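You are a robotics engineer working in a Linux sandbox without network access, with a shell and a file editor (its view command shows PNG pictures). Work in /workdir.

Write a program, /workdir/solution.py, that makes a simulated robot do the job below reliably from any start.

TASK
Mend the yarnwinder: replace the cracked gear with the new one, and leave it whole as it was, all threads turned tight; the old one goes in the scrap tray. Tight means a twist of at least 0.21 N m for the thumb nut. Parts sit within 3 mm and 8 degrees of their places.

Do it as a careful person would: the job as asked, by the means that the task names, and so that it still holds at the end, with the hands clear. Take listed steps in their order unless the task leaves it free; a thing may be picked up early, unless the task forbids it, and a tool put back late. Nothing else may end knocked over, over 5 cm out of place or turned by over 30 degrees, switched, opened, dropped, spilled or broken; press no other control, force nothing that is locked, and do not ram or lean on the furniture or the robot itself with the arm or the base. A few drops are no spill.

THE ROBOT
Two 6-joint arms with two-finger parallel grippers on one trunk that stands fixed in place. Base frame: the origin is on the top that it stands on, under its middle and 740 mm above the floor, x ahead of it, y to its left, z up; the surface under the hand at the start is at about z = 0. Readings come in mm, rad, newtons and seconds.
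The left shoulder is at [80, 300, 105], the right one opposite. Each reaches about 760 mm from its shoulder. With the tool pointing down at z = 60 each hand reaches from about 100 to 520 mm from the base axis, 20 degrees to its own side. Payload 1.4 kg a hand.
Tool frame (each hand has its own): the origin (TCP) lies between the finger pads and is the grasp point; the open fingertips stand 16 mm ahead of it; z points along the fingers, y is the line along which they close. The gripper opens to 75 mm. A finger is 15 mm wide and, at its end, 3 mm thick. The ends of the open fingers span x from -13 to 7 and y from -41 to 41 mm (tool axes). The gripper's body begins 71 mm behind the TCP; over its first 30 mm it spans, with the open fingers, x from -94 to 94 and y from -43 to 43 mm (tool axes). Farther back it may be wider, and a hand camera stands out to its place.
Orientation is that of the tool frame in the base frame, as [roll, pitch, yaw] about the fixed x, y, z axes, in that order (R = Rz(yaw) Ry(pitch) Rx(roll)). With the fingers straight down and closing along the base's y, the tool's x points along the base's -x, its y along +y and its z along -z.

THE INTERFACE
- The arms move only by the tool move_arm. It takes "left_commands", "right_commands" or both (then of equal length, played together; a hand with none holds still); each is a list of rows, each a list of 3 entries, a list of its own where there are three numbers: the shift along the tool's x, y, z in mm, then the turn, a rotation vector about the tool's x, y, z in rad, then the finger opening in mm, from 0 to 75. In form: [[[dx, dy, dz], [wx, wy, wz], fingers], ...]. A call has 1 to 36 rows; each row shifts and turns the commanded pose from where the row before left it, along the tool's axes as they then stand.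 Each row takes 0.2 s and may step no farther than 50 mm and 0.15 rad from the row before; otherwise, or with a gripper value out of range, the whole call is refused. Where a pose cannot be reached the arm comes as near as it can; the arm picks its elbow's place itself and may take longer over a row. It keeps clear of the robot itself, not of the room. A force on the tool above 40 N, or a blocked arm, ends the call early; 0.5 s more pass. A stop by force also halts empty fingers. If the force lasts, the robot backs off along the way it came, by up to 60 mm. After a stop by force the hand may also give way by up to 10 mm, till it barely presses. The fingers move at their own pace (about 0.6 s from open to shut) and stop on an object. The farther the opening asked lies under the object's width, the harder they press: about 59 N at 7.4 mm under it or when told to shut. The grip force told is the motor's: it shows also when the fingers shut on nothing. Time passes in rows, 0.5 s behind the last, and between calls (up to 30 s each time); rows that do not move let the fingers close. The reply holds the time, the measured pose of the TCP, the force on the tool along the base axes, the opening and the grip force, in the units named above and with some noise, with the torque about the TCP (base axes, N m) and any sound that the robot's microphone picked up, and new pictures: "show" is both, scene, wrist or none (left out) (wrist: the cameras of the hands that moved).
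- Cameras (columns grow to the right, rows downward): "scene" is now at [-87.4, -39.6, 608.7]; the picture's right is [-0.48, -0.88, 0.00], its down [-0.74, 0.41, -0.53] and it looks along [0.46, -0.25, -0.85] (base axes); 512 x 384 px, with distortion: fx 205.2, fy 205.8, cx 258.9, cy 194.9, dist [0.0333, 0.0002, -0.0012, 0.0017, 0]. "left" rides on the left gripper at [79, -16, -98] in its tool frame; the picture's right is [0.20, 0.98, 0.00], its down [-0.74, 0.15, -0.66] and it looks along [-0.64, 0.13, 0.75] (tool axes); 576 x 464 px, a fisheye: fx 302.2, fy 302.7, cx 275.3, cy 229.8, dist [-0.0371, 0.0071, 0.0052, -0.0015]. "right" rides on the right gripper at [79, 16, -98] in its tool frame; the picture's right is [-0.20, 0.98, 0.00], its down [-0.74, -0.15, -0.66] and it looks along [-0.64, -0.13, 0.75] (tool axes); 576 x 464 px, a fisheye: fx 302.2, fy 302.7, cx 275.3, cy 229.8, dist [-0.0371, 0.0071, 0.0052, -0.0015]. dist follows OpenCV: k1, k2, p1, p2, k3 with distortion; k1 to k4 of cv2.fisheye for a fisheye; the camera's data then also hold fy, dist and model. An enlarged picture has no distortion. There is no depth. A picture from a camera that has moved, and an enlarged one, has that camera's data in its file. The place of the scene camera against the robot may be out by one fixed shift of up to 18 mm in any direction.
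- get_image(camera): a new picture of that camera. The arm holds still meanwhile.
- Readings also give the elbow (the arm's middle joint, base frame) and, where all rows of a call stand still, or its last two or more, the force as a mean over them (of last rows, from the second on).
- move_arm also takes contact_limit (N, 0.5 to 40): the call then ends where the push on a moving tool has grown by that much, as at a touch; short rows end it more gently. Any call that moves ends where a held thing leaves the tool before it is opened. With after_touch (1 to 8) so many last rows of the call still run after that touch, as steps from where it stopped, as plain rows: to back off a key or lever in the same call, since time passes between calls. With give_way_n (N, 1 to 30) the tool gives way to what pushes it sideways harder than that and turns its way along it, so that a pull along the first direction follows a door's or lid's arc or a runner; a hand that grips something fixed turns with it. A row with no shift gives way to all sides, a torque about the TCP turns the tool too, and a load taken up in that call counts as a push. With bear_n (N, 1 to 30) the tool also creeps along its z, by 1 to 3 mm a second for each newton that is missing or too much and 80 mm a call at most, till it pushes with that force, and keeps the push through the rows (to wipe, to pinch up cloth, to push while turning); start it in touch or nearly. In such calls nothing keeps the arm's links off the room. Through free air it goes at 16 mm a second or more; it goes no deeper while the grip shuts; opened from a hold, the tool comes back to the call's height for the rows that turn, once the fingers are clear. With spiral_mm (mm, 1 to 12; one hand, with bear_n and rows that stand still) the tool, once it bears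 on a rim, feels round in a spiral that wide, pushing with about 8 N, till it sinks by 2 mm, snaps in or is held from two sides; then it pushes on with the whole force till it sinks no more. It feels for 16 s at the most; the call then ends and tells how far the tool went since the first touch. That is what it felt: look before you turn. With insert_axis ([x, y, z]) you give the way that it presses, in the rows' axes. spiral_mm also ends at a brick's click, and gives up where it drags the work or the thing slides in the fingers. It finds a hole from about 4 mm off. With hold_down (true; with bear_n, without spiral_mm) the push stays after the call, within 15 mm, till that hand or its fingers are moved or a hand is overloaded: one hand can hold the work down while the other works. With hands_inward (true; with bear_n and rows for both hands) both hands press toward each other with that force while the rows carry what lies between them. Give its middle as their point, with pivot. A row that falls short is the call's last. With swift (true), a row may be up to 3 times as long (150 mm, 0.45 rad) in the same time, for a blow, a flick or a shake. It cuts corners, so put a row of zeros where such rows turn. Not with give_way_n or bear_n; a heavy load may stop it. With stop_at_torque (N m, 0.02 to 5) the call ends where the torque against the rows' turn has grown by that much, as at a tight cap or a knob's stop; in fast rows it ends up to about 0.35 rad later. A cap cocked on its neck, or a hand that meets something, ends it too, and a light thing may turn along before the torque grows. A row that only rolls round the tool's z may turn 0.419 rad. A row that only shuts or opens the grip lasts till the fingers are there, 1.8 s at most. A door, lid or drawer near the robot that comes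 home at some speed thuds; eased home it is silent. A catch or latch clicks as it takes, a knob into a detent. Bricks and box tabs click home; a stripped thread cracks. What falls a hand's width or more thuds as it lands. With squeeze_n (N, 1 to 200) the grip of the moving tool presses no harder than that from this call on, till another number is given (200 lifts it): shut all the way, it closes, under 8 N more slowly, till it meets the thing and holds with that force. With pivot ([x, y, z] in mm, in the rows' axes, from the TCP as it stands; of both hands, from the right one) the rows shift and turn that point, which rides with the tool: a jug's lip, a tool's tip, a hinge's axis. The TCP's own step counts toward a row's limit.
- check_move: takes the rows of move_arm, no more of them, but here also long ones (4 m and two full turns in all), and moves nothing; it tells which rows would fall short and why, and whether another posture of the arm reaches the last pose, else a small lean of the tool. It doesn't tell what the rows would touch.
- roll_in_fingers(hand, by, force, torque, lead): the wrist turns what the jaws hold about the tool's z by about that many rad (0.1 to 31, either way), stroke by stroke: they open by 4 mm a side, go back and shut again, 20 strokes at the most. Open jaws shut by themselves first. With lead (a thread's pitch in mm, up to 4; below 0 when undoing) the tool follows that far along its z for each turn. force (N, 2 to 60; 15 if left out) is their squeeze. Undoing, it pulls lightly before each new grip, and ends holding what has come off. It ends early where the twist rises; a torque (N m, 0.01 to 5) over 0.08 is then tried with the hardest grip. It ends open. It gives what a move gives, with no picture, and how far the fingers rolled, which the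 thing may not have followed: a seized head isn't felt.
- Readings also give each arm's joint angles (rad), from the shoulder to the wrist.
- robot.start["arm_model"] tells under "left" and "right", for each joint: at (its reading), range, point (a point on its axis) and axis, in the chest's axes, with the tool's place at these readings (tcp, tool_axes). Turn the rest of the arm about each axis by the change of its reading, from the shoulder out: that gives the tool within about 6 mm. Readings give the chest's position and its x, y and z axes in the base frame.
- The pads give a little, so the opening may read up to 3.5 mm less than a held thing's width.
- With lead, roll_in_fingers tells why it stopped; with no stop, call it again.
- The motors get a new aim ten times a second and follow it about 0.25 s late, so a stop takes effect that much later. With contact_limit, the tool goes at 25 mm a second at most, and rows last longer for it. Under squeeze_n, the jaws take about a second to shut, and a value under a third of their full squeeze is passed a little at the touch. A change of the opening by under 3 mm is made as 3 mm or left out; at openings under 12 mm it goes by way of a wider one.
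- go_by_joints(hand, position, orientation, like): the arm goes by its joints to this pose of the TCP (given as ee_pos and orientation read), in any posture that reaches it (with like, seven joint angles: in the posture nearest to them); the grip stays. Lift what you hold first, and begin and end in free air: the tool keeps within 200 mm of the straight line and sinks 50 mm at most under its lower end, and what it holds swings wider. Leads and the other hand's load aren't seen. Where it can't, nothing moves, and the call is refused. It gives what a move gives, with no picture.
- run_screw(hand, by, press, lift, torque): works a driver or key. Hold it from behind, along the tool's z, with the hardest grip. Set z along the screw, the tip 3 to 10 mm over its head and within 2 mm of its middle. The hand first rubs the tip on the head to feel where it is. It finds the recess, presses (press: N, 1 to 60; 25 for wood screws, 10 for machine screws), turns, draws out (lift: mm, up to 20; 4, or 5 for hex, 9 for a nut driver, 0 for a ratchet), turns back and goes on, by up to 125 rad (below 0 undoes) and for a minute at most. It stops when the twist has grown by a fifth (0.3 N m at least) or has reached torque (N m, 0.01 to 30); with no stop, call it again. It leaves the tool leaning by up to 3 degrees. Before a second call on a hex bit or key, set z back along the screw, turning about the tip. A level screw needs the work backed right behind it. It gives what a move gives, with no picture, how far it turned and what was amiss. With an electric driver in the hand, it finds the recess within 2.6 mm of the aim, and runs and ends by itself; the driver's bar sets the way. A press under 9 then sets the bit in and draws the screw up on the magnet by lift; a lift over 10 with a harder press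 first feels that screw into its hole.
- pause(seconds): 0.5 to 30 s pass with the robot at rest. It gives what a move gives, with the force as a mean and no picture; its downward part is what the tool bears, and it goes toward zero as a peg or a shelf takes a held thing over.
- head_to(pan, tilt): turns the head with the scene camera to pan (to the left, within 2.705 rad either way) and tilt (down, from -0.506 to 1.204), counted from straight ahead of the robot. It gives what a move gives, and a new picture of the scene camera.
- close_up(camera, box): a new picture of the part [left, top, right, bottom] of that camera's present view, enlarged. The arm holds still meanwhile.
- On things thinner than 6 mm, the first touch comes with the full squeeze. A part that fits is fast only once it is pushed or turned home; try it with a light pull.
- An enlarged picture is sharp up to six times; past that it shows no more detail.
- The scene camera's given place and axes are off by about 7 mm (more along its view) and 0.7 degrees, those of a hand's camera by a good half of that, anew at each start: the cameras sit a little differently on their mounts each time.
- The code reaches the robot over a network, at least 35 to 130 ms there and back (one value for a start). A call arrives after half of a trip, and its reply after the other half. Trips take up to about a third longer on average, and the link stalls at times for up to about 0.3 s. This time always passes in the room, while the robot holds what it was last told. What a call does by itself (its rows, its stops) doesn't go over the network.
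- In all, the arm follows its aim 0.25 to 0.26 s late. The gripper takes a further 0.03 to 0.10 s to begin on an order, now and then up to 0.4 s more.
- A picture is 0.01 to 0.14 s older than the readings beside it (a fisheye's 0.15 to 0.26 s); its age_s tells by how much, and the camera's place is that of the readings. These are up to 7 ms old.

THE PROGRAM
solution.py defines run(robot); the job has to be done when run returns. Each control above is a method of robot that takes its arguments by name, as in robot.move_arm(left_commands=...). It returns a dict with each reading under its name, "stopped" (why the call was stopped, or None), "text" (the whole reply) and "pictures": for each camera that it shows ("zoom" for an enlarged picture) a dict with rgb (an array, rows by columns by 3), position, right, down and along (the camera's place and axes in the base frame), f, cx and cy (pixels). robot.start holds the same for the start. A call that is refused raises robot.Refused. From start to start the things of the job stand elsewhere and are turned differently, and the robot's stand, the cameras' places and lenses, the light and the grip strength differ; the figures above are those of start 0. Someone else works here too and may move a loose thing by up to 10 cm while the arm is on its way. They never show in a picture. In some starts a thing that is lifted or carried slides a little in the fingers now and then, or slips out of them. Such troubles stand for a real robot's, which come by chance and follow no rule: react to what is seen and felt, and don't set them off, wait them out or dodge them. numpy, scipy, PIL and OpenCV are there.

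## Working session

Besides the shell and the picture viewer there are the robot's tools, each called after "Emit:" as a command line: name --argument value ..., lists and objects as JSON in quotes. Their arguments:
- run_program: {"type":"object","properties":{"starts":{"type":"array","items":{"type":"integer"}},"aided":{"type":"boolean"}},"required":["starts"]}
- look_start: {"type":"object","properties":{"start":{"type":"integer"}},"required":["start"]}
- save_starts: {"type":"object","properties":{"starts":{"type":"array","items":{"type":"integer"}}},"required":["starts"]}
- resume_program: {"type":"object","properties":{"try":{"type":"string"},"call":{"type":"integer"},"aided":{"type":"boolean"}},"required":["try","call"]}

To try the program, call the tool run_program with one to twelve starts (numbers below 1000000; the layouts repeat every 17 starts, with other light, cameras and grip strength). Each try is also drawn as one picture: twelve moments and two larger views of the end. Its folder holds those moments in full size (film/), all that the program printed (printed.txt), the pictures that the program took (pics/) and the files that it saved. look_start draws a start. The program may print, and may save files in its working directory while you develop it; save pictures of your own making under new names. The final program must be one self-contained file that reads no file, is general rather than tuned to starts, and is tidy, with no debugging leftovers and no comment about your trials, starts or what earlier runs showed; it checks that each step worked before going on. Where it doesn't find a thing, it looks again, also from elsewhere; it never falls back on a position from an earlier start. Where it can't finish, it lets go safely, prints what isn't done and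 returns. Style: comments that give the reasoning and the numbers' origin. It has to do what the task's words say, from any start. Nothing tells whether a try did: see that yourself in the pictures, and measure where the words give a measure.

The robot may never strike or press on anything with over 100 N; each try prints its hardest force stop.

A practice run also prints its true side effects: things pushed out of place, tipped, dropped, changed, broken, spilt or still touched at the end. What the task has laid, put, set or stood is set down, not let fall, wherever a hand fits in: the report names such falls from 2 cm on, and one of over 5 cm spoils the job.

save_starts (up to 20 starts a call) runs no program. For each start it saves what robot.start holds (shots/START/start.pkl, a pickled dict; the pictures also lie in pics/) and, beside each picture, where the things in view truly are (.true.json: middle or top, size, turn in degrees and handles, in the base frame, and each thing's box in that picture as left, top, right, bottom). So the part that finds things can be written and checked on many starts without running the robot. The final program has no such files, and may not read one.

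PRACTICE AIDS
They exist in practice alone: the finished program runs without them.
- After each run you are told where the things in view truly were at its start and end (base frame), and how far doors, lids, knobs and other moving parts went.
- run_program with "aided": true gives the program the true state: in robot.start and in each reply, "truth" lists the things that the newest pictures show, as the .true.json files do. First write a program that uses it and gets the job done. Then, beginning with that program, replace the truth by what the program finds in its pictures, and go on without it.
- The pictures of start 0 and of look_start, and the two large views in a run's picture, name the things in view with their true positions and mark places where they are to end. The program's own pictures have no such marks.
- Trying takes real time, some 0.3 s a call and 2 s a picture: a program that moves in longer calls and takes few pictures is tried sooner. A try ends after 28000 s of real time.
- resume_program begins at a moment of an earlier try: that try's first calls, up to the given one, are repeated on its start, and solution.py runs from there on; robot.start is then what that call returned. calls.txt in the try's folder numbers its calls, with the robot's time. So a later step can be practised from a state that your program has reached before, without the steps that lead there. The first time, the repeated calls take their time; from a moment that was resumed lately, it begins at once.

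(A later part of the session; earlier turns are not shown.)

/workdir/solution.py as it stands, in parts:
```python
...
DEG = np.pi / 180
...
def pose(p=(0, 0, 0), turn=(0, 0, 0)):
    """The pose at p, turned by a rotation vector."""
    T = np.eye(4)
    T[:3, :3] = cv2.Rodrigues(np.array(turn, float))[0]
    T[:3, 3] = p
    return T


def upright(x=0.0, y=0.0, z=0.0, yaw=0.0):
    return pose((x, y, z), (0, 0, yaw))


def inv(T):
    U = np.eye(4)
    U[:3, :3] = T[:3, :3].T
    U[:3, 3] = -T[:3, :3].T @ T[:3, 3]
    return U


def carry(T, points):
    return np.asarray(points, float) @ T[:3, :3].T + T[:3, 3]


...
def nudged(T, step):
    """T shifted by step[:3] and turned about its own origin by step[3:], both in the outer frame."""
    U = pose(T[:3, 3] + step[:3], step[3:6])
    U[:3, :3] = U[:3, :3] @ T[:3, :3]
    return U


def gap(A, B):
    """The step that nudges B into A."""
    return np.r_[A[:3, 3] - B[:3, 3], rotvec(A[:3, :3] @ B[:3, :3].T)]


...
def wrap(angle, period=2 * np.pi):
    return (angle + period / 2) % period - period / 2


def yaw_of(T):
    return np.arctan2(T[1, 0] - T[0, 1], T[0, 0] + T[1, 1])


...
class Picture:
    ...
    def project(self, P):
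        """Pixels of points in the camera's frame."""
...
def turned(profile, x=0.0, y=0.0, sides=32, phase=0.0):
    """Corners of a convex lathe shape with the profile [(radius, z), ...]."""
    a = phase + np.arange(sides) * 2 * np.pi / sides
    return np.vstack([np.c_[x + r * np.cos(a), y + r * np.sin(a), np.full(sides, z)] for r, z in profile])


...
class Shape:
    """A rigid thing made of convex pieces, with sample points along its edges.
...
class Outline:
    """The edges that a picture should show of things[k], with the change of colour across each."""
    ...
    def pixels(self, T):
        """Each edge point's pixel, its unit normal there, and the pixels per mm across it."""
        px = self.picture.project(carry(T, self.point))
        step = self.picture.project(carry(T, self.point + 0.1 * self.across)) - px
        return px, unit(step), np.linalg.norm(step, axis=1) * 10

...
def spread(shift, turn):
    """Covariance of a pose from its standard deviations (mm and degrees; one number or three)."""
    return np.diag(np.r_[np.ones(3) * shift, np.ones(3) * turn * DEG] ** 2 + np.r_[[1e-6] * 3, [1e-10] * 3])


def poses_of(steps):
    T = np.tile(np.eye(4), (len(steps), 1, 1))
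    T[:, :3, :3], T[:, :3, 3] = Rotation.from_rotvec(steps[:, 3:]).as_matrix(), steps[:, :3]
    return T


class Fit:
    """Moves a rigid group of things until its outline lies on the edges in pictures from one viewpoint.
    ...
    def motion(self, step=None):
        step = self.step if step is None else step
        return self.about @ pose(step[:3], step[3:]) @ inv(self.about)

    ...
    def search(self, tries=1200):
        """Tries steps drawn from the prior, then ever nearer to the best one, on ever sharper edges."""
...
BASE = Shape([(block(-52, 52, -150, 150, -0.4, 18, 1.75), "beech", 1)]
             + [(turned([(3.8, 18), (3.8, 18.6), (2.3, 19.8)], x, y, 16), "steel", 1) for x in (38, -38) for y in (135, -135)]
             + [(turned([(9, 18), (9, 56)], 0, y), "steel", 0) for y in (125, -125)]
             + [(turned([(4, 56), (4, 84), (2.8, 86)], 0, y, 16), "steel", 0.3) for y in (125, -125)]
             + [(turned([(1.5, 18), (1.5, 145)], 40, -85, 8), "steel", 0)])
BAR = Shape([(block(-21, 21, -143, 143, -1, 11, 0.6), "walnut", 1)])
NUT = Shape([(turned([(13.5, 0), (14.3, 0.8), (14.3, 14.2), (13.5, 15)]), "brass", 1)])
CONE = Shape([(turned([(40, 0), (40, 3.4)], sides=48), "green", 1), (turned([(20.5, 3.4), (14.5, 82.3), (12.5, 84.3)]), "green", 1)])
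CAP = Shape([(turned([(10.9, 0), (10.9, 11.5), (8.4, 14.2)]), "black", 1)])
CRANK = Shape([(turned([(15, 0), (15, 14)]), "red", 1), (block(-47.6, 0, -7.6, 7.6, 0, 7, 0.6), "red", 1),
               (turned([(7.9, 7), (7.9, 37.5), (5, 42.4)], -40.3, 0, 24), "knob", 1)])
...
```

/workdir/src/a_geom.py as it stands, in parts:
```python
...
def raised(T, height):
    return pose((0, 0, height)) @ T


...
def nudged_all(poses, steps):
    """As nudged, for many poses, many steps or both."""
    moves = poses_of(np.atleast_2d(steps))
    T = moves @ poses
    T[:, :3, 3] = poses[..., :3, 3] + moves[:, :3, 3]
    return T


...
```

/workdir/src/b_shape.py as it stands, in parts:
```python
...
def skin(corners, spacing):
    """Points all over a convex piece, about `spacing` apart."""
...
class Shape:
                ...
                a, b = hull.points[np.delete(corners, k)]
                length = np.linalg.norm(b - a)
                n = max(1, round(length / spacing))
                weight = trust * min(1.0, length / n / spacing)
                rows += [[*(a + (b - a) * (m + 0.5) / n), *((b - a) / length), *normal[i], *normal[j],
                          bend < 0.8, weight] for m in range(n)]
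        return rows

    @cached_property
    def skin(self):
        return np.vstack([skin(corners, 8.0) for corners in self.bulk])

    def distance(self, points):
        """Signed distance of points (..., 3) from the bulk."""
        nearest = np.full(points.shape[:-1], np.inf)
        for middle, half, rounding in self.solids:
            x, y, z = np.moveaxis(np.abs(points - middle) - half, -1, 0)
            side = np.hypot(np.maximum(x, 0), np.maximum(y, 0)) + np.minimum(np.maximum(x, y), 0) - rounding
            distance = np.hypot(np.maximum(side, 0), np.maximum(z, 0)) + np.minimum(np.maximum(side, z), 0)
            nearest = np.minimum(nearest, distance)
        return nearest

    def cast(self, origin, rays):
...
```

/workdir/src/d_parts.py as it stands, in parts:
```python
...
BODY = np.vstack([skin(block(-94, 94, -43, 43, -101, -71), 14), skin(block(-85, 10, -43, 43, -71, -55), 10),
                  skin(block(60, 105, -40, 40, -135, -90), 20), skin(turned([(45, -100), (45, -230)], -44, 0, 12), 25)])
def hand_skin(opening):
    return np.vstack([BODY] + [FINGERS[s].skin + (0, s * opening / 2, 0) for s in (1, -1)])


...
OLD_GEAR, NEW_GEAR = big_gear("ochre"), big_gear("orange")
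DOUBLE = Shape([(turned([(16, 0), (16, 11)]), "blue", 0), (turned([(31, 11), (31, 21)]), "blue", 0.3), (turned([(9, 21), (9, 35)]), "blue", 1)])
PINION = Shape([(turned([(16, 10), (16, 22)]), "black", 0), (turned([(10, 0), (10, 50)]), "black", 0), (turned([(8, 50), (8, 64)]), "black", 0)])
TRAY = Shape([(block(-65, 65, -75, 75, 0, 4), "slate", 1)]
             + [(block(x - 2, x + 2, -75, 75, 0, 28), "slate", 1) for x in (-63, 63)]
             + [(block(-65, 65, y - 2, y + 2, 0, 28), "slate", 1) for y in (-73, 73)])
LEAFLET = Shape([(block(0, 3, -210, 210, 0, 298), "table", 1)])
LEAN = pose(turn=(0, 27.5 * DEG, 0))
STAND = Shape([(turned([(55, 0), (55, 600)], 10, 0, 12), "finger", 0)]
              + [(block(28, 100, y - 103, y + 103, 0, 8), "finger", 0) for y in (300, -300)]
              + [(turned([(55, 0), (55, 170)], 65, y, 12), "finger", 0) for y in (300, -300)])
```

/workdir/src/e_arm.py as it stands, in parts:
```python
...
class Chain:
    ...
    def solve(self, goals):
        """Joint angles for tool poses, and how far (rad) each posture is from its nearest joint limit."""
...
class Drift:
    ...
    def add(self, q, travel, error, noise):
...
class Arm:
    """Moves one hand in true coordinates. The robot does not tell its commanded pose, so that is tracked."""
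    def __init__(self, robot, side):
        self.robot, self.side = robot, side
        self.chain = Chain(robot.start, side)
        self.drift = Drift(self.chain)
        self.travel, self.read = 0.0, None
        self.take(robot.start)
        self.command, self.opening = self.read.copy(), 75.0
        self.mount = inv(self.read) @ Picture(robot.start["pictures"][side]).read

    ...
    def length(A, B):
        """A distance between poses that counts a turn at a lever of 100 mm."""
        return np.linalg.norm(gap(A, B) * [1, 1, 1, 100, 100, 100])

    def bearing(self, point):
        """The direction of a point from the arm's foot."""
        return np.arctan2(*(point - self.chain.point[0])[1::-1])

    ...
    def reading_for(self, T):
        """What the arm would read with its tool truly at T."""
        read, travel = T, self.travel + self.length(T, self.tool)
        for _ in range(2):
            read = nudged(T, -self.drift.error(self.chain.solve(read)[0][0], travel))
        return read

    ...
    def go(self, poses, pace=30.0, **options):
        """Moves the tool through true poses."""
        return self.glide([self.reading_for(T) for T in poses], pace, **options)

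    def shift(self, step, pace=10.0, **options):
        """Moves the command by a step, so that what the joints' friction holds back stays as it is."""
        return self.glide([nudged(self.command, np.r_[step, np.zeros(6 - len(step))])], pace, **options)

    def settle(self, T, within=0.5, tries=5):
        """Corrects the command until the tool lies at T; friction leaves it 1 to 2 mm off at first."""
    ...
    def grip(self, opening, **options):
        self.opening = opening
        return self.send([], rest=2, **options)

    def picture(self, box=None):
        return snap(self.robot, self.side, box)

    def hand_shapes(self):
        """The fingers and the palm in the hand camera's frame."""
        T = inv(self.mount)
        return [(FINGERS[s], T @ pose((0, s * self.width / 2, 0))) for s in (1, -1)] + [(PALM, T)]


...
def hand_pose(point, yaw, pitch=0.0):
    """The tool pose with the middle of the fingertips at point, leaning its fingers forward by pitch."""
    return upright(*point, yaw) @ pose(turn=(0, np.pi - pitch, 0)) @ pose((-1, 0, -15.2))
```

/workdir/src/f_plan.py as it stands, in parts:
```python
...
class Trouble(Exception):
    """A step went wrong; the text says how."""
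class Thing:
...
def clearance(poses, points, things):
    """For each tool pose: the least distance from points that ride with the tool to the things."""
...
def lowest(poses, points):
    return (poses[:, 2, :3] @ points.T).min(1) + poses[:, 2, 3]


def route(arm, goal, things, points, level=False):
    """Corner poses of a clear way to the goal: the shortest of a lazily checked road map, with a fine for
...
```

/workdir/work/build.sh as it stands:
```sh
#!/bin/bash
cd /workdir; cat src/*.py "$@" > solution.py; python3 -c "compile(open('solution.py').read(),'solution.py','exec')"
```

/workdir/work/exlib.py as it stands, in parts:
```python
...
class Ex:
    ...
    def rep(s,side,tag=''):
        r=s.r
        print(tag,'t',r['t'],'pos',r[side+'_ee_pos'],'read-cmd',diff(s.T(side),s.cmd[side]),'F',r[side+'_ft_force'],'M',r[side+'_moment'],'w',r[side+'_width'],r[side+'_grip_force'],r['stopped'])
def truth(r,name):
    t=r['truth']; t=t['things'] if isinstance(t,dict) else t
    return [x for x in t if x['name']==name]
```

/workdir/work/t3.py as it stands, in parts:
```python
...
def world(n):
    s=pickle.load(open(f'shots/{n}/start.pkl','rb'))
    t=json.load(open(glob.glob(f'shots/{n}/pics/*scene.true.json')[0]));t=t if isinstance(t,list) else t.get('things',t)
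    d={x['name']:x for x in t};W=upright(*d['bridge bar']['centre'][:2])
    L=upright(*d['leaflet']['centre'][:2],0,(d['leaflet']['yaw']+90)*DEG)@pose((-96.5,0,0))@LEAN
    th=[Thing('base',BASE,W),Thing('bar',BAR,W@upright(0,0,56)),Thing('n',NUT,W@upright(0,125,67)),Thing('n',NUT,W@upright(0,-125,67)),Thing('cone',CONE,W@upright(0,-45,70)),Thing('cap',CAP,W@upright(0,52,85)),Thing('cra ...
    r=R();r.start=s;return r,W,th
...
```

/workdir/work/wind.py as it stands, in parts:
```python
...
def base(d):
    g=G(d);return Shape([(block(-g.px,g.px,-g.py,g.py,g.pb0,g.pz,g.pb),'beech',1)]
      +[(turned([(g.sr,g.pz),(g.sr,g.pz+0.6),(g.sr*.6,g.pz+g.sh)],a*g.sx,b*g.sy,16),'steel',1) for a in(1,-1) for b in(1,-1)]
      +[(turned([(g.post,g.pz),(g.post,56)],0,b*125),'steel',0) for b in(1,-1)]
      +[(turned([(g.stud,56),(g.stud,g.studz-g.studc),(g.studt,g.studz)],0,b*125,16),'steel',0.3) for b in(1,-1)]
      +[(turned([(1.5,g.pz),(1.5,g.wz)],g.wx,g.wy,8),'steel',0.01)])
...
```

```bash
cd /workdir && cat > src/g_job.py <<'E'


# ---------------------------------------------------------------- handling parts

PITCHES = np.array([0, 10, 20, 30, 40]) * DEG


class Part(Thing):
    """A loose part. The fingertips take it `low` above its foot, across `width`; it looks the same after
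    turning by `period`, and is free of its seat once its foot has risen to `free`."""

    def __init__(self, name, shape, seat, width, low, period, free, across=None):
        super().__init__(name, shape, seat)
        self.seat, self.width, self.low, self.period, self.free = seat, width, low, period, free
        self.across = across
        self.seated = True
        self.height = shape.corners[:, 2].max()

    def hand_at(self, T, yaw, pitch):
        """The tool's pose on the part when that stands at T; a leaning fingertip's corner hangs lower."""
        return hand_pose(carry(T, (0, 0, self.low + 5.8 * np.sin(pitch))), yaw, pitch)


class Job:
    def __init__(self, robot):
        self.robot = robot
        self.arms = [Arm(robot, side) for side in ("right", "left")]
        self.fixed = [Thing("stand", STAND, np.eye(4))]
        self.parts = {}

    def lay_out(self, W):
        self.base = Thing("winder", BASE, W)
        self.fixed.append(self.base)
        for name, shape, y, z, *handling in (
                ("yarn cone", CONE, -45, 70, 37, 25, 60 * DEG, 104),
                ("axle cap", CAP, 52, 85, 22, 1.5, 0, 104),
                ("crank", CRANK, 52, 70, 30, 1.5, 360 * DEG, 104),
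                ("left nut", NUT, 125, 67, 28, 3, 0, 94),
                ("right nut", NUT, -125, 67, 28, 3, 0, 94),
                ("bridge bar", BAR, 0, 56, 42, 1.5, 360 * DEG, 104, 90 * DEG),
                ("double gear", DOUBLE, 0, 20, 18, 23, 36 * DEG, 75),
                ("cracked gear", OLD_GEAR, 52, 20, 20, 28, 60 * DEG, 104)):
            self.parts[name] = Part(name, shape, W @ upright(0, y, z), *handling)
        self.pinion = Thing("cone pinion", PINION, W @ upright(0, -45, 20))
        self.fixed.append(self.pinion)

    def things(self, but=None):
        held = [arm.held for arm in self.arms]
        return [t for t in self.fixed + list(self.parts.values()) if t is not but and t not in held]

    # ------------------------------------------------------------ looking

    def calibrate(self, arm):
        """Finds where the camera sits on the hand, from the fingers."""
        pictures, hand = [arm.picture(), arm.picture([150, 110, 400, 330])], arm.hand_shapes()
        fit = Fit(pictures, hand[:2], hand[2:], inv(arm.mount), spread(3.5, 0.2)).search().refine()
        if fit.quality < 0.6:
            raise Trouble("the %s camera does not show its fingers" % arm.side)
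        arm.mount = arm.mount @ inv(fit.motion())

    def view(self, arm, things):
        camera = inv(arm.tool @ arm.mount)
        return [(t.shape, camera @ t.pose) for t in things]

    def cover(self, arm, but=()):
        """All that may hide something from the hand's camera."""
        things = [t for t in self.things() if t not in but and t.shape is not STAND]
        if arm.held and arm.held not in but:
            arm.held.pose = arm.tool @ arm.hold
            things.append(arm.held)
        return self.view(arm, things) + arm.hand_shapes()

    def pictures(self, arm, thing=None):
        """A picture from the hand, and an enlarged one of the thing."""
        pictures = [arm.picture()]
        if thing:
            (shape, T), = self.view(arm, [thing])
            px = np.clip(pictures[0].project(carry(T, shape.corners)), 0, pictures[0].size)
            half = np.clip(np.ptp(px, axis=0).max() / 2 + 25, 60, 140)
            middle = np.clip((px.min(0) + px.max(0)) / 2, half, pictures[0].size - half)
            pictures.append(arm.picture([*(middle - half), *(middle + half)]))
        return pictures

    def sight(self, arm, pictures):
        """Learns from the winder, if it shows, where the hand truly is."""
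        group = [self.base] + [p for p in self.things() if p.shape is BAR and p.seated]
        tool, doubt = arm.tool, arm.drift.doubt(arm.q, arm.travel)
        camera = inv(tool @ arm.mount)
        fit = Fit(pictures, self.view(arm, group), self.cover(arm, group), camera @ pose(tool[:3, 3]), 2 * doubt + spread(0.7, 0.2))
        fit.search().refine()
        if fit.quality < 0.5 or fit.length < 50:
            return False
        noise = np.linalg.inv(fit.information + np.linalg.inv(spread(300, 60)))
        tool = inv(fit.motion(noise @ fit.pull) @ camera) @ inv(arm.mount)
        arm.drift.add(arm.q, arm.travel, gap(tool, arm.read), noise)
        return True

    def locate(self, arm, pictures, part, doubt):
        """Fits a part's pose to the pictures."""
        camera = inv(arm.tool @ arm.mount)
        about = camera @ pose(part.pose[:3, 3])
        fit = Fit(pictures, self.view(arm, [part]), self.cover(arm, [part]), about, doubt).search().refine()
        if fit.quality > 0.55:
            part.pose = nudged(part.pose, fit.step)
        return fit.quality > 0.55

    # ------------------------------------------------------------ planning

    def rate(self, arm, part, T, top):
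        """How good each grasp (pitch, yaw) is for the part standing at T and lifted to the height top."""
        rating = np.full((len(PITCHES), len(YAWS)), -99.0)
        swing = wrap(YAWS - arm.bearing(T[:3, 3]))
        i, j = np.nonzero(np.abs(swing) + 0 * PITCHES[:, None] < 112 * DEG)
        poses = np.array([part.hand_at(T, YAWS[b], PITCHES[a]) for a, b in zip(i, j)])
        drift = gap(poses[len(poses) // 2], arm.reading_for(part.hand_at(T, arm.bearing(T[:3, 3]), 20 * DEG)))[:0]
        error = arm.drift.error(arm.chain.solve(part.hand_at(T, arm.bearing(T[:3, 3]), 20 * DEG))[0][0], arm.travel + 999)
        rise = max(top - T[2, 3], 25)
        joints = np.minimum(*(arm.chain.solve(nudged_all(raised(poses, h), -error))[1] for h in (0, rise)))
        i, j, poses, joints = (a[joints > 0.04] for a in (i, j, poses, joints))
        if len(poses):
            points = hand_skin(part.width + 16)
            others = [t for t in self.things(part)]
            room = np.minimum(clearance(poses, points[points[:, 2] < 0], others) - 2, clearance(poses, points, others) + 5)
            room = np.minimum(room, clearance(poses, points[points[:, 2] < -20], [Thing("", part.shape, T)]) + 5)
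            room = np.minimum(room, lowest(poses, BODY) - 5)
            rating[i, j] = np.where(room > 3, np.minimum(room, 16) + 60 * np.minimum(joints, 0.2) - 3 * np.abs(swing[j]) - 8 * np.abs(PITCHES[i] - 10 * DEG), -99)
        return rating

    def pair(self, part, first, second, turn):
        """The best of two ratings between which the part turns by `turn`, give or take its period."""
        yaws = YAWS if part.across is None else wrap(yaw_of(part.pose) + part.across + np.array([0, np.pi]))
        turns = YAWS if turn is None or not part.period else turn + np.arange(0, 6.28, part.period)
        best = (-99, None, None, None)
        for pitch, a, b in zip(PITCHES, first, second):
            value = np.minimum(np.interp(yaws, YAWS, a, period=2 * np.pi)[:, None],
                               np.interp(yaws[:, None] + turns, YAWS, b, period=2 * np.pi))
            value += 0.1 * (np.interp(yaws, YAWS, a, period=2 * np.pi)[:, None] + np.interp(yaws[:, None] + turns, YAWS, b, period=2 * np.pi))
            i, j = np.unravel_index(value.argmax(), value.shape)
            if value[i, j] > best[0]:
                best = value[i, j], pitch, yaws[i], wrap(turns[j])
        return best

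    def spots(self, arms, part):
        """Free places on the table, the handiest first."""
        grid = np.array([(x, y, 0) for x in range(110, 440, 15) for y in range(-560, 561, 15)], float)
        places, costs = [], []
        for yaw in np.arange(-90, 91, 30) * DEG if part.across else [0]:
            reach = np.array([np.linalg.norm((grid - arm.chain.point[0])[:, :2], axis=1) for arm in arms])
            ok = (reach.min(0) > 170) & (reach.max(0) < 330 + 70 * len(arms))
            poses = poses_of(np.c_[grid, 0 * grid[:, :2], np.full(len(grid), yaw + yaw_of(part.pose))][ok])
            # A part may be turned any way on the table, so all but the bar count as round.
            radius = np.hypot(*part.shape.corners[:, :2].T).max()
            points = part.shape.skin[::4] if part.across else turned([(radius, 0), (radius, 20)], sides=12)
            room = clearance(poses, np.vstack([points, turned([(radius if not part.across else 30, 10)], sides=12) * 1.0 + 0]), self.things(part))
            keep = room >= AMPLE - 1
            places += list(poses[keep])
            costs += list(np.linalg.norm((poses[keep] - part.pose)[:, :2, 3], axis=1) + 40 * abs(yaw))
        chosen = []
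        for k in np.argsort(costs):
            if all(Arm.length(places[k], T) > 28 for T in chosen):
                chosen.append(places[k])
                yield places[k]

    def travel(self, arm, goal):
        things = self.things()
        other = self.arms[1 - self.arms.index(arm)]
        points = hand_skin(arm.held.width if arm.held else arm.opening)
        if arm.held:
            points = np.vstack([points, carry(arm.hold, arm.held.shape.skin)])
        if not arm.go(route(arm, goal, things, points, level=bool(arm.held))):
            raise Trouble("the %s arm was stopped: %s" % (arm.side, arm.reply["stopped"]))

    def park(self, arm):
        out = 50 * DEG * np.sign(arm.chain.point[0][1])
        self.travel(arm, hand_pose(arm.chain.point[0] * (1, 1, 0) + (220 * np.cos(out), 220 * np.sin(out), 140), out, 10 * DEG))
E
sed -i 's/        self.command, self.opening = self.read.copy(), 75.0/        self.command, self.opening = self.read.copy(), 75.0\n        self.held, self.hold = None, None  # the part in the fingers, and its pose in the tool frame/' src/e_arm.py
cat > work/dev.py <<'E'

# ================= development harness
import pickle,sys,time,os,json
np.set_printoptions(precision=2,suppress=True,linewidth=200)
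U6=np.array([1,1,1,57.3,57.3,57.3])
class Logged:
    def __init__(s,robot,calls=0):
        s.r=robot;s.start=robot.start;s.Refused=robot.Refused;s.calls=calls;s.truth={t['name']:t for t in robot.start.get('truth',[])};s.log=[]
    def __getattr__(s,n):
        if n.startswith('__'): raise AttributeError(n)
        def f(**k):
            s.calls+=1;r=getattr(s.r,n)(**k)
            for t in r.get('truth',[]) or []: s.truth[t['name']]=t
            extra=[l for l in r['text'].split('\n') if l and not l.startswith(('left_','right_','chest','head','t:','left joints','right joints','truth'))] if n not in('get_image','close_up') else []
            if extra: print('      [%d %s] %s'%(s.calls,n,' | '.join(extra)[:420]))
            return r
        return f
def draw(pic,things,which,scale=1.0,creases=True):
    im=cv2.resize(pic.rgb[:,:,::-1].astype(np.uint8),None,fx=scale,fy=scale,interpolation=cv2.INTER_CUBIC)
    for k in which:
        o=Outline(pic,things,k,creases,most=3000)
        if len(o.point)==0: continue
        for p,c in zip((o.pixels(things[k][1])[0]+0.5)*scale-0.5,o.coloured):
            cv2.circle(im,(int(p[0]*16),int(p[1]*16)),10,(255,0,255) if c else (255,255,0),-1,cv2.LINE_AA,4)
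    return im
ROBOT=None
def report(arm,tag):
    print('   %-10s #%d t%.0f tool'%(tag,ROBOT.calls,arm.reply['t']),arm.tool[:3,3],'r-c',gap(arm.read,arm.command)*U6,'F',arm.force,'M',arm.moment,'w',arm.width)
def save(job,name):
    rob=job.robot;job.robot=None
    for a in job.arms: a.robot=None
    pickle.dump((rob.calls,job),open('ck_%s.pkl'%name,'wb'));print('== checkpoint',name,'call',rob.calls)
    job.robot=rob
    for a in job.arms: a.robot=rob
def load(robot,path):
    global ROBOT
    calls,job=Loader(open(path,'rb')).load();ROBOT=job.robot=Logged(robot,calls)
    for a in job.arms: a.robot=ROBOT
    return job
class Loader(pickle.Unpickler):
    def find_class(s,m,n): return globals()[n] if m in('<run_path>','__main__') else super().find_class(m,n)
SHAPES={k:v for k,v in globals().items() if isinstance(v,Shape)}
def _shape(n): return SHAPES[n]
Shape.__reduce__=lambda s:(_shape,([k for k,v in SHAPES.items() if v is s][0],))
VIEWS=[]
def keep(job,arm,pics,tag):
    VIEWS.append(dict(tag=tag,call=ROBOT.calls,side=arm.side,width=arm.width,tool=arm.tool,read=arm.read,mount=arm.mount,q=arm.q,
        pics=[dict(rgb=p.rgb.astype(np.uint8),f=p.f[0],fy=p.f[1],cx=p.centre[0],cy=p.centre[1],model=p.model,dist=p.dist,position=p.read[:3,3],right=p.read[:3,0],down=p.read[:3,1],along=p.read[:3,2]) for p in pics],
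        poses={t.name:t.pose for t in job.fixed+list(job.parts.values())},held=arm.held and arm.held.name,hold=arm.hold))
    pickle.dump(VIEWS[-1],open('view_%03d.pkl'%ROBOT.calls,'wb'))
_refine=Fit.refine
def refine(s,*a,**k):
    _refine(s,*a,**k);print('      fit %s q%.2f len%d'%('+'.join([k for k,v in SHAPES.items() if v is g[0]][0] if g[0] in SHAPES.values() else 'finger' for g in s.group),s.quality,s.length),s.step*U6);return s
Fit.refine=refine
def begin(robot):
    global ROBOT
    ROBOT=Logged(robot);return Job(ROBOT)
def aided_survey(job):
    d=job.robot.truth;W=upright(*d['bridge bar']['centre'][:2]);job.lay_out(W)
    job.fixed+=[Thing('leaflet',LEAFLET,upright(*d['leaflet']['centre'][:2],0,(d['leaflet']['yaw']+90)*DEG)@pose((-96.5,0,0))@LEAN),Thing('tray',TRAY,W@upright(40,-370))]
    p=job.parts['new gear']=Part('new gear',NEW_GEAR,job.parts['cracked gear'].seat,20,28,60*DEG,104);p.pose=upright(*d['new gear']['centre'][:2]);p.seated=False
E
cat > work/ex2.py <<'E'
def plan_aside(job,part):
    best=None
    for arm in job.arms:
        first=job.rate(arm,part,part.pose,part.free)
        if first.max()<0: continue
        for k,spot in zip(range(8),job.spots([arm],part)):
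            v,pitch,yaw,turn=job.pair(part,first,job.rate(arm,part,spot,60),wrap(yaw_of(spot)-yaw_of(part.pose)) if part.across else None)
            v-=Arm.length(spot,part.pose)/40+(3 if arm.side=='left' else 0)
            if best is None or v>best[0]: best=v,arm,pitch,yaw,upright(*spot[:3,3],yaw_of(part.pose)+turn)
    print('plan',part.name,best[0],best[1].side,'pitch %d yaw %d'%(best[2]/DEG,best[3]/DEG),best[4][:3,3],yaw_of(best[4])/DEG)
    return best[1:]
def look(job,arm,part=None,tag='',doubt=None):
    pics=job.pictures(arm,part);job.sight(arm,pics)
    if part and doubt is not None: job.locate(arm,pics,part,doubt)
    keep(job,arm,pics,tag);return pics
def aside(job,name):
    part=job.parts[name];arm,pitch,yaw,spot=plan_aside(job,part)
    G=part.hand_at(part.pose,yaw,pitch);arm.opening=75
    job.travel(arm,raised(G,part.free-part.pose[2,3]));look(job,arm,part,'above '+name)
    arm.opening=part.width+16
    arm.go([raised(G,15)],15);look(job,arm,part,'near '+name,spread((.5,.5,.5),(0.3,0.3,3)))
    G=part.hand_at(part.pose,yaw,pitch);arm.go([G],8);arm.settle(G,0.8,3);report(arm,'at');print('   off',gap(arm.tool,G)*U6)
    arm.grip(0);report(arm,'shut');print('   grip',arm.reply[arm.side+'_grip_force'],ROBOT.truth.get(name))
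    arm.held,arm.hold,part.seated=part,inv(arm.tool)@part.pose,False
    for h in (4,4,4,4): arm.shift([0,0,h],4,rest=1);report(arm,'pull')
    arm.go([raised(G,part.free-part.pose[2,3]+3)],8);report(arm,'lifted')
    part.pose=arm.tool@arm.hold;look(job,arm,part,'held '+name,spread(1.5,2));arm.hold=inv(arm.tool)@part.pose;print('   truth',ROBOT.truth.get(name),part.pose[:3,3])
    S=spot@inv(arm.hold);job.travel(arm,raised(S,25));part.pose=arm.tool@arm.hold;look(job,arm,None,'over '+name)
    S=spot@inv(arm.hold);arm.go([raised(S,6)],6);report(arm,'low')
    for h in range(5): arm.shift([0,0,-2.5],4,rest=1);report(arm,'down')
    arm.grip(part.width+16);report(arm,'open');arm.held=None;part.pose=spot
    arm.go([raised(S,part.height)],10);arm.opening=75;look(job,arm,part,'set '+name,spread((3,3,2),(.5,.5,5)));print('   truth',ROBOT.truth.get(name),part.pose[:3,3])
    part.pose=upright(*part.pose[:2,3],0,yaw_of(part.pose))
    return arm
def run(robot):
    job=begin(robot);aided_survey(job);r,l=job.arms
    for a in (l,r): job.park(a);job.calibrate(a)
    W=job.base.pose
    job.travel(r,hand_pose(carry(W,(-30,-100,165)),30*DEG,25*DEG));look(job,r,None,'first')
    save(job,'0')
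    for n in ('yarn cone','axle cap','crank'):
        arm=aside(job,n);save(job,n[-4:].strip())
        if arm is l: job.park(l)
E
work/build.sh work/dev.py work/ex2.py && cat > work/t4.py <<'E'
import sys,time,pickle,json,glob
exec(open('/workdir/solution.py').read())
class R: Refused=Exception
for n in map(int,sys.argv[1:]):
    r=R();r.start=pickle.load(open(f'shots/{n}/start.pkl','rb'));t=json.load(open(glob.glob(f'shots/{n}/pics/*scene.true.json')[0]));r.start['truth']=t if isinstance(t,list) else t['things']
    job=begin(r);aided_survey(job);print('--',n,job.base.pose[:2,3])
    for name in list(job.parts)[:8]:
        t=time.time();p=job.parts[name];arm,pitch,yaw,spot=plan_aside(job,p);p.pose=spot
E
time python3 work/t4.py 0 5 10
```

```text
-- 0 [ 270. -130.]
plan yarn cone 25.44960038125839 right pitch 10 yaw 29 [ 140. -110.    0.] 40.00000000000001
plan axle cap 20.63902153781747 right pitch 10 yaw 40 [110.  85.   0.] 59.99999999999998
plan crank 15.934273188857418 right pitch 10 yaw 50 [ 155. -455.    0.] -70.0Traceback (most recent call last):
  File "/workdir/work/t4.py", line 8, in <module>
    t=time.time();p=job.parts[name];arm,pitch,yaw,spot=plan_aside(job,p);p.pose=spot
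                                                       ~~~~~~~~~~^^^^^^^
  File "<string>", line 1065, in plan_aside
TypeError: unsupported operand type(s) for +: 'float' and 'NoneType'

real	0m4.121s
user	0m5.119s
sys	0m0.256s
```

```bash
cd /workdir && python3 - <<'E'
s=open('src/g_job.py').read()
i=s.index('    def spots(');j=s.index('    def travel(')
s=s[:i]+'''    def spots(self, arms, part):
        """Free places on the table that these arms may reach, the handiest first."""
        grid = np.array([(x, y, 0) for x in range(80, 440, 12) for y in range(-600, 601, 12)], float)
        reach = np.array([np.linalg.norm((grid - arm.chain.point[0])[:, :2], axis=1) for arm in arms])
        grid = grid[(reach.min(0) > 160) & (reach.max(0) < 480)]
        # The bar and the crank are tried in several directions; the rest is round.
        turns = np.arange(-90, 91, 22.5) * DEG if part.period > 6 else [0]
        steps = np.array([[*p, 0, 0, turn + yaw_of(part.pose)] for turn in turns for p in grid])
        places = poses_of(steps)
        room = clearance(places, part.shape.footprint, self.things(part))
        cost = np.linalg.norm((places - part.pose)[:, :2, 3], axis=1) + 40 * np.abs(steps[:, 5] - yaw_of(part.pose)) - 4 * room
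        chosen = []
        for k in np.argsort(cost):
            if room[k] > 18 and all(Arm.length(places[k], T) > 28 for T in chosen):
                chosen.append(places[k])
                yield places[k]

'''+s[j:]
s=s.replace('''        drift = gap(poses[len(poses) // 2], arm.reading_for(part.hand_at(T, arm.bearing(T[:3, 3]), 20 * DEG)))[:0]
''','')
open('src/g_job.py','w').write(s)
s=open('src/b_shape.py').read()
s=s.replace('''    def distance(self, points):''','''    @cached_property
    def footprint(self):
        """Points of the shape's shadow from above, 3 mm over its foot."""
        points = np.c_[self.skin[:, :2], np.full(len(self.skin), 3)]
        return points[np.unique(np.round(points / 18), axis=0, return_index=True)[1]]

    def distance(self, points):''')
open('src/b_shape.py','w').write(s)
s=open('work/ex2.py').read()
s=s.replace("if part.across else None","if part.period>6 else None")
open('work/ex2.py','w').write(s)
E
work/build.sh work/dev.py work/ex2.py; time python3 work/t4.py 0 5 10
```

```text
-- 0 [ 270. -130.]
plan yarn cone 25.198110653060198 right pitch 10 yaw 29 [152. -72.   0.] 40.00000000000001
plan axle cap 22.982418042821305 right pitch 10 yaw 40 [ 176. -156.    0.] -40.00000000000001
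plan crank 19.815489571909268 right pitch 10 yaw 20 [308.  84.   0.] 0.0
plan left nut 21.33231197480313 right pitch 10 yaw 50 [356.  48.   0.] 40.00000000000001
plan right nut 21.24973627766596 right pitch 10 yaw 20 [ 272. -360.    0.] -40.00000000000001Traceback (most recent call last):
  File "/workdir/work/t4.py", line 8, in <module>
    t=time.time();p=job.parts[name];arm,pitch,yaw,spot=plan_aside(job,p);p.pose=spot
                                                       ~~~~~~~~~~^^^^^^^
  File "<string>", line 1066, in plan_aside
TypeError: unsupported operand type(s) for +: 'float' and 'NoneType'

real	0m8.347s
user	0m11.270s
sys	0m0.448s
```

Emit:
run_program --starts '[5]' --aided true

```text
start 5: the program crashed; ended at 12 s after 8 calls; force stops 0; side effects: none; picture: runs/008_start5/film.png
truly, at the start (base frame, mm): new gear middle [411.0, 258.0, 32.0], turned 11.0 degrees; double gear middle [320.0, 20.0, 38.0], turned -90.0 degrees; bridge bar middle [320.0, 20.0, 62.0], turned -90.0 degrees; crank middle [303.0, 72.0, 91.0], turned -90.0 degrees; yarn cone middle [320.0, -25.0, 112.0], turned -90.0 degrees; thumb nut middle [320.0, 145.0, 74.0], turned -90.0 degrees; thumb nut middle [320.0, -105.0, 74.0], turned -90.0 degrees; axle cap middle [320.0, 72.0, 93.0], turned -90.0 degrees; cracked gear middle [320.0, 72.0, 52.0], turned -90.0 degrees; scrap top [360.0, -350.0, 4.0], turned -90.0 degrees; scrap tray middle [360.0, -350.0, 14.0], turned -90.0 degrees; leaflet middle [570.0, -36.0, 133.0], turned -100.0 degrees
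truly, at the end (base frame, mm): new gear middle [411.0, 258.0, 32.0], turned 11.0 degrees; double gear middle [320.0, 20.0, 38.0], turned -90.0 degrees; cone pinion middle [320.0, -25.0, 52.0], turned -90.0 degrees; bridge bar middle [320.0, 20.0, 62.0], turned -90.0 degrees; crank middle [303.0, 72.0, 91.0], turned -90.0 degrees; yarn cone middle [320.0, -25.0, 112.0], turned -90.0 degrees; thumb nut middle [320.0, 145.0, 74.0], turned -90.0 degrees; thumb nut middle [320.0, -105.0, 74.0], turned -90.0 degrees; axle cap middle [320.0, 72.0, 93.0], turned -90.0 degrees; cracked gear middle [320.0, 72.0, 52.0], turned -90.0 degrees; scrap top [360.0, -350.0, 4.0], turned -90.0 degrees; leaflet middle [570.0, -36.0, 133.0], turned -100.0 degrees; scrap tray middle [360.0, -350.0, 14.0], turned -90.0 degrees
      fit finger+finger q0.96 len327 [ 2.65 -3.28 -2.47 -0.09  0.    0.02]
      fit finger+finger q0.86 len292 [ 2.57  0.59 -2.44 -0.22 -0.1   0.27]
      fit BASE+BAR q0.66 len208 [-8.   16.38  5.89  0.99 -1.12 -1.97]
Traceback (most recent call last):
  File "solution.py", line 1097, in run
    save(job,'0')
    ~~~~^^^^^^^^^
  File "solution.py", line 1028, in save
    pickle.dump((rob.calls,job),open('ck_%s.pkl'%name,'wb'));print('== checkpoint',name,'call',rob.calls)
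    ~~~~~~~~~~~^^^^^^^^^^^^^^^^^^^^^^^^^^^^^^^^^^^^^^^^^^^^^
_pickle.PicklingError: Can't pickle <class '<run_path>.Job'>: import of module '<run_path>' failed
```

```bash
cd /workdir && python3 - <<'E'
s=open('work/dev.py').read()
i=s.index('def save(');j=s.index('VIEWS=[]')
s=s[:i]+'''SHAPES={k:v for k,v in globals().items() if isinstance(v,Shape)}
class Saver(pickle.Pickler):
    def persistent_id(s,o):
        if isinstance(o,Logged): return 'ROBOT'
        if isinstance(o,Shape): return [k for k,v in SHAPES.items() if v is o][0]
        if isinstance(o,type) and globals().get(o.__name__) is o and o.__module__ in('<run_path>','__main__','builtins'): return o.__name__
class Loader(pickle.Unpickler):
    def persistent_load(s,n): return globals()[n]
def save(job,name):
    for a in job.arms: a.reply={k:v for k,v in a.reply.items() if k!='pictures'}
    Saver(open('ck_%s.pkl'%name,'wb')).dump((ROBOT.calls,job));print('== checkpoint',name,'call',ROBOT.calls)
def load(robot,path):
    global ROBOT
    ROBOT=Logged(robot);ROBOT.calls,job=Loader(open(path,'rb')).load();return job
'''+s[j:]
s=s.replace("SHAPES={k:v for k,v in globals().items() if isinstance(v,Shape)}","SHAPES={k:v for k,v in list(globals().items()) if isinstance(v,Shape)}")
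open('work/dev.py','w').write(s)
E
work/build.sh work/dev.py work/ex2.py; cat > work/t5.py <<'E'
import runpy,pickle,json,glob
g=runpy.run_path('/workdir/solution.py');g=g['begin'].__globals__
class R: Refused=Exception
r=R();r.start=pickle.load(open(f'/workdir/shots/5/start.pkl','rb'));t=json.load(open(glob.glob(f'/workdir/shots/5/pics/*scene.true.json')[0]));r.start['truth']=t if isinstance(t,list) else t['things']
job=g['begin'](r);g['aided_survey'](job);g['save'](job,'x');j=g['load'](r,'ck_x.pkl');print(j.parts['crank'].shape is g['CRANK'])
E
cd /tmp && python3 /workdir/work/t5.py
```

```text
== checkpoint x call 0
True
```

Emit:
run_program --starts '[5]' --aided true

```text
start 5: the program crashed; ended at 123 s after 84 calls; force stops 0; side effects: none; picture: runs/009_start5/film.png
truly, at the start (base frame, mm): new gear middle [411.0, 258.0, 32.0], turned 11.0 degrees; double gear middle [320.0, 20.0, 38.0], turned -90.0 degrees; bridge bar middle [320.0, 20.0, 62.0], turned -90.0 degrees; crank middle [303.0, 72.0, 91.0], turned -90.0 degrees; yarn cone middle [320.0, -25.0, 112.0], turned -90.0 degrees; thumb nut middle [320.0, 145.0, 74.0], turned -90.0 degrees; thumb nut middle [320.0, -105.0, 74.0], turned -90.0 degrees; axle cap middle [320.0, 72.0, 93.0], turned -90.0 degrees; cracked gear middle [320.0, 72.0, 52.0], turned -90.0 degrees; scrap top [360.0, -350.0, 4.0], turned -90.0 degrees; scrap tray middle [360.0, -350.0, 14.0], turned -90.0 degrees; leaflet middle [570.0, -36.0, 133.0], turned -100.0 degrees
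truly, at the end (base frame, mm): new gear middle [411.0, 258.0, 32.0], turned 11.0 degrees; double gear middle [320.0, 20.0, 38.0], turned -90.0 degrees; cone pinion middle [320.0, -25.0, 52.0], turned -90.0 degrees; bridge bar middle [320.0, 20.0, 62.0], turned -90.0 degrees; crank middle [303.0, 72.0, 91.0], turned -90.0 degrees; yarn cone middle [199.0, -25.0, 43.0], turned -73.0 degrees; thumb nut middle [320.0, 145.0, 74.0], turned -90.0 degrees; thumb nut middle [320.0, -105.0, 74.0], turned -90.0 degrees; axle cap middle [320.0, 72.0, 93.0], turned -90.0 degrees; cracked gear middle [320.0, 72.0, 52.0], turned -90.0 degrees; scrap top [360.0, -350.0, 4.0], turned -90.0 degrees; leaflet middle [570.0, -36.0, 133.0], turned -100.0 degrees; scrap tray middle [360.0, -350.0, 14.0], turned -90.0 degrees
m and 0.0 rad)
      [75 move_arm] left hand out of reach, approached as far as the arm can: row 2 (row 2: the arm would meet the other arm; short by 6.0 mm and 0.0 rad)
   at         #75 t111 tool [319.61  73.02 117.4 ] r-c [0. 0. 0. 0. 0. 0.] F [ 0.1 -0.6  2.2] M [0.08 0.01 0.07] w 45.9
   off [ 0.51 -0.12 29.57 -0.54 -0.49  0.36]
   shut       #76 t112 tool [318.15  72.35 117.85] r-c [-1.5  -0.7   0.5  -0.   -0.   -0.57] F [0.27 0.13 1.56] M [-0.03  0.08  0.  ] w 0.0
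   grip 45.1 {'name': 'crank', 'centre': [303.0, 72.0, 91.0], 'size': [30.0, 63.0, 43.0], 'yaw': -90.0, 'tilt': 1, 'foot_top_z': [70.0, 113.0]}
   pull       #77 t114 tool [321.24  69.49 121.15] r-c [ 1.6  -3.5   0.2  -0.49 -0.63 -0.56] F [-4.3  3.  -1.8] M [-0.05 -0.04  0.01] w 0.0
   pull       #78 t115 tool [321.37  69.46 125.04] r-c [ 1.8  -3.4   0.2  -0.49 -0.63 -0.56] F [-3.4  4.1 -2.7] M [-0.02 -0.04  0.03] w 0.0
   pull       #79 t117 tool [321.34  68.72 129.98] r-c [ 1.8  -4.    1.3  -0.49 -0.63 -0.56] F [-3.4  3.8 -2.2] M [-0.06 -0.04  0.01] w 0.0
   pull       #80 t118 tool [320.91  69.62 131.84] r-c [ 1.4  -3.   -0.8  -0.42 -0.55 -0.56] F [-0.6  0.2 -1.3] M [-0.02 -0.06  0.01] w 0.0
   lifted     #81 t120 tool [318.99  71.76 124.54] r-c [-0.14 -1.36 -0.01 -0.19 -0.04 -0.37] F [-1.58  1.3   0.33] M [0.04 0.04 0.04] w 0.0
      fit BASE+BAR q0.92 len419 [ 0.76  0.35 -0.11  0.06 -0.03  0.12]
      fit CRANK q0.50 len92 [-1.42  0.82 -1.52  0.41  0.17 -0.28]
   truth {'name': 'crank', 'centre': [303.0, 72.0, 91.0], 'size': [30.0, 63.0, 43.0], 'yaw': -90.0, 'tilt': 1, 'foot_top_z': [70.0, 113.0]} [320.84  71.78  76.85]
      [84 move_arm] left hand out of reach, approached as far as the arm can: row 2 (row 2: the arm would meet the other arm; short by 18.0 mm and 0.017 rad)
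Traceback (most recent call last):
  File "solution.py", line 1097, in run
    arm=aside(job,n);save(job,n[-4:].strip())
  File "solution.py", line 1083, in aside
    S=spot@inv(arm.hold);job.travel(arm,raised(S,25));part.pose=arm.tool@arm.hold;look(job,arm,None,'over '+name)
                         ~~~~~~~~~~^^^^^^^^^^^^^^^^^^
  File "solution.py", line 992, in travel
    raise Trouble("the %s arm was stopped: %s" % (arm.side, arm.reply["stopped"]))
<run_path>.Trouble: the left arm was stopped: None
```

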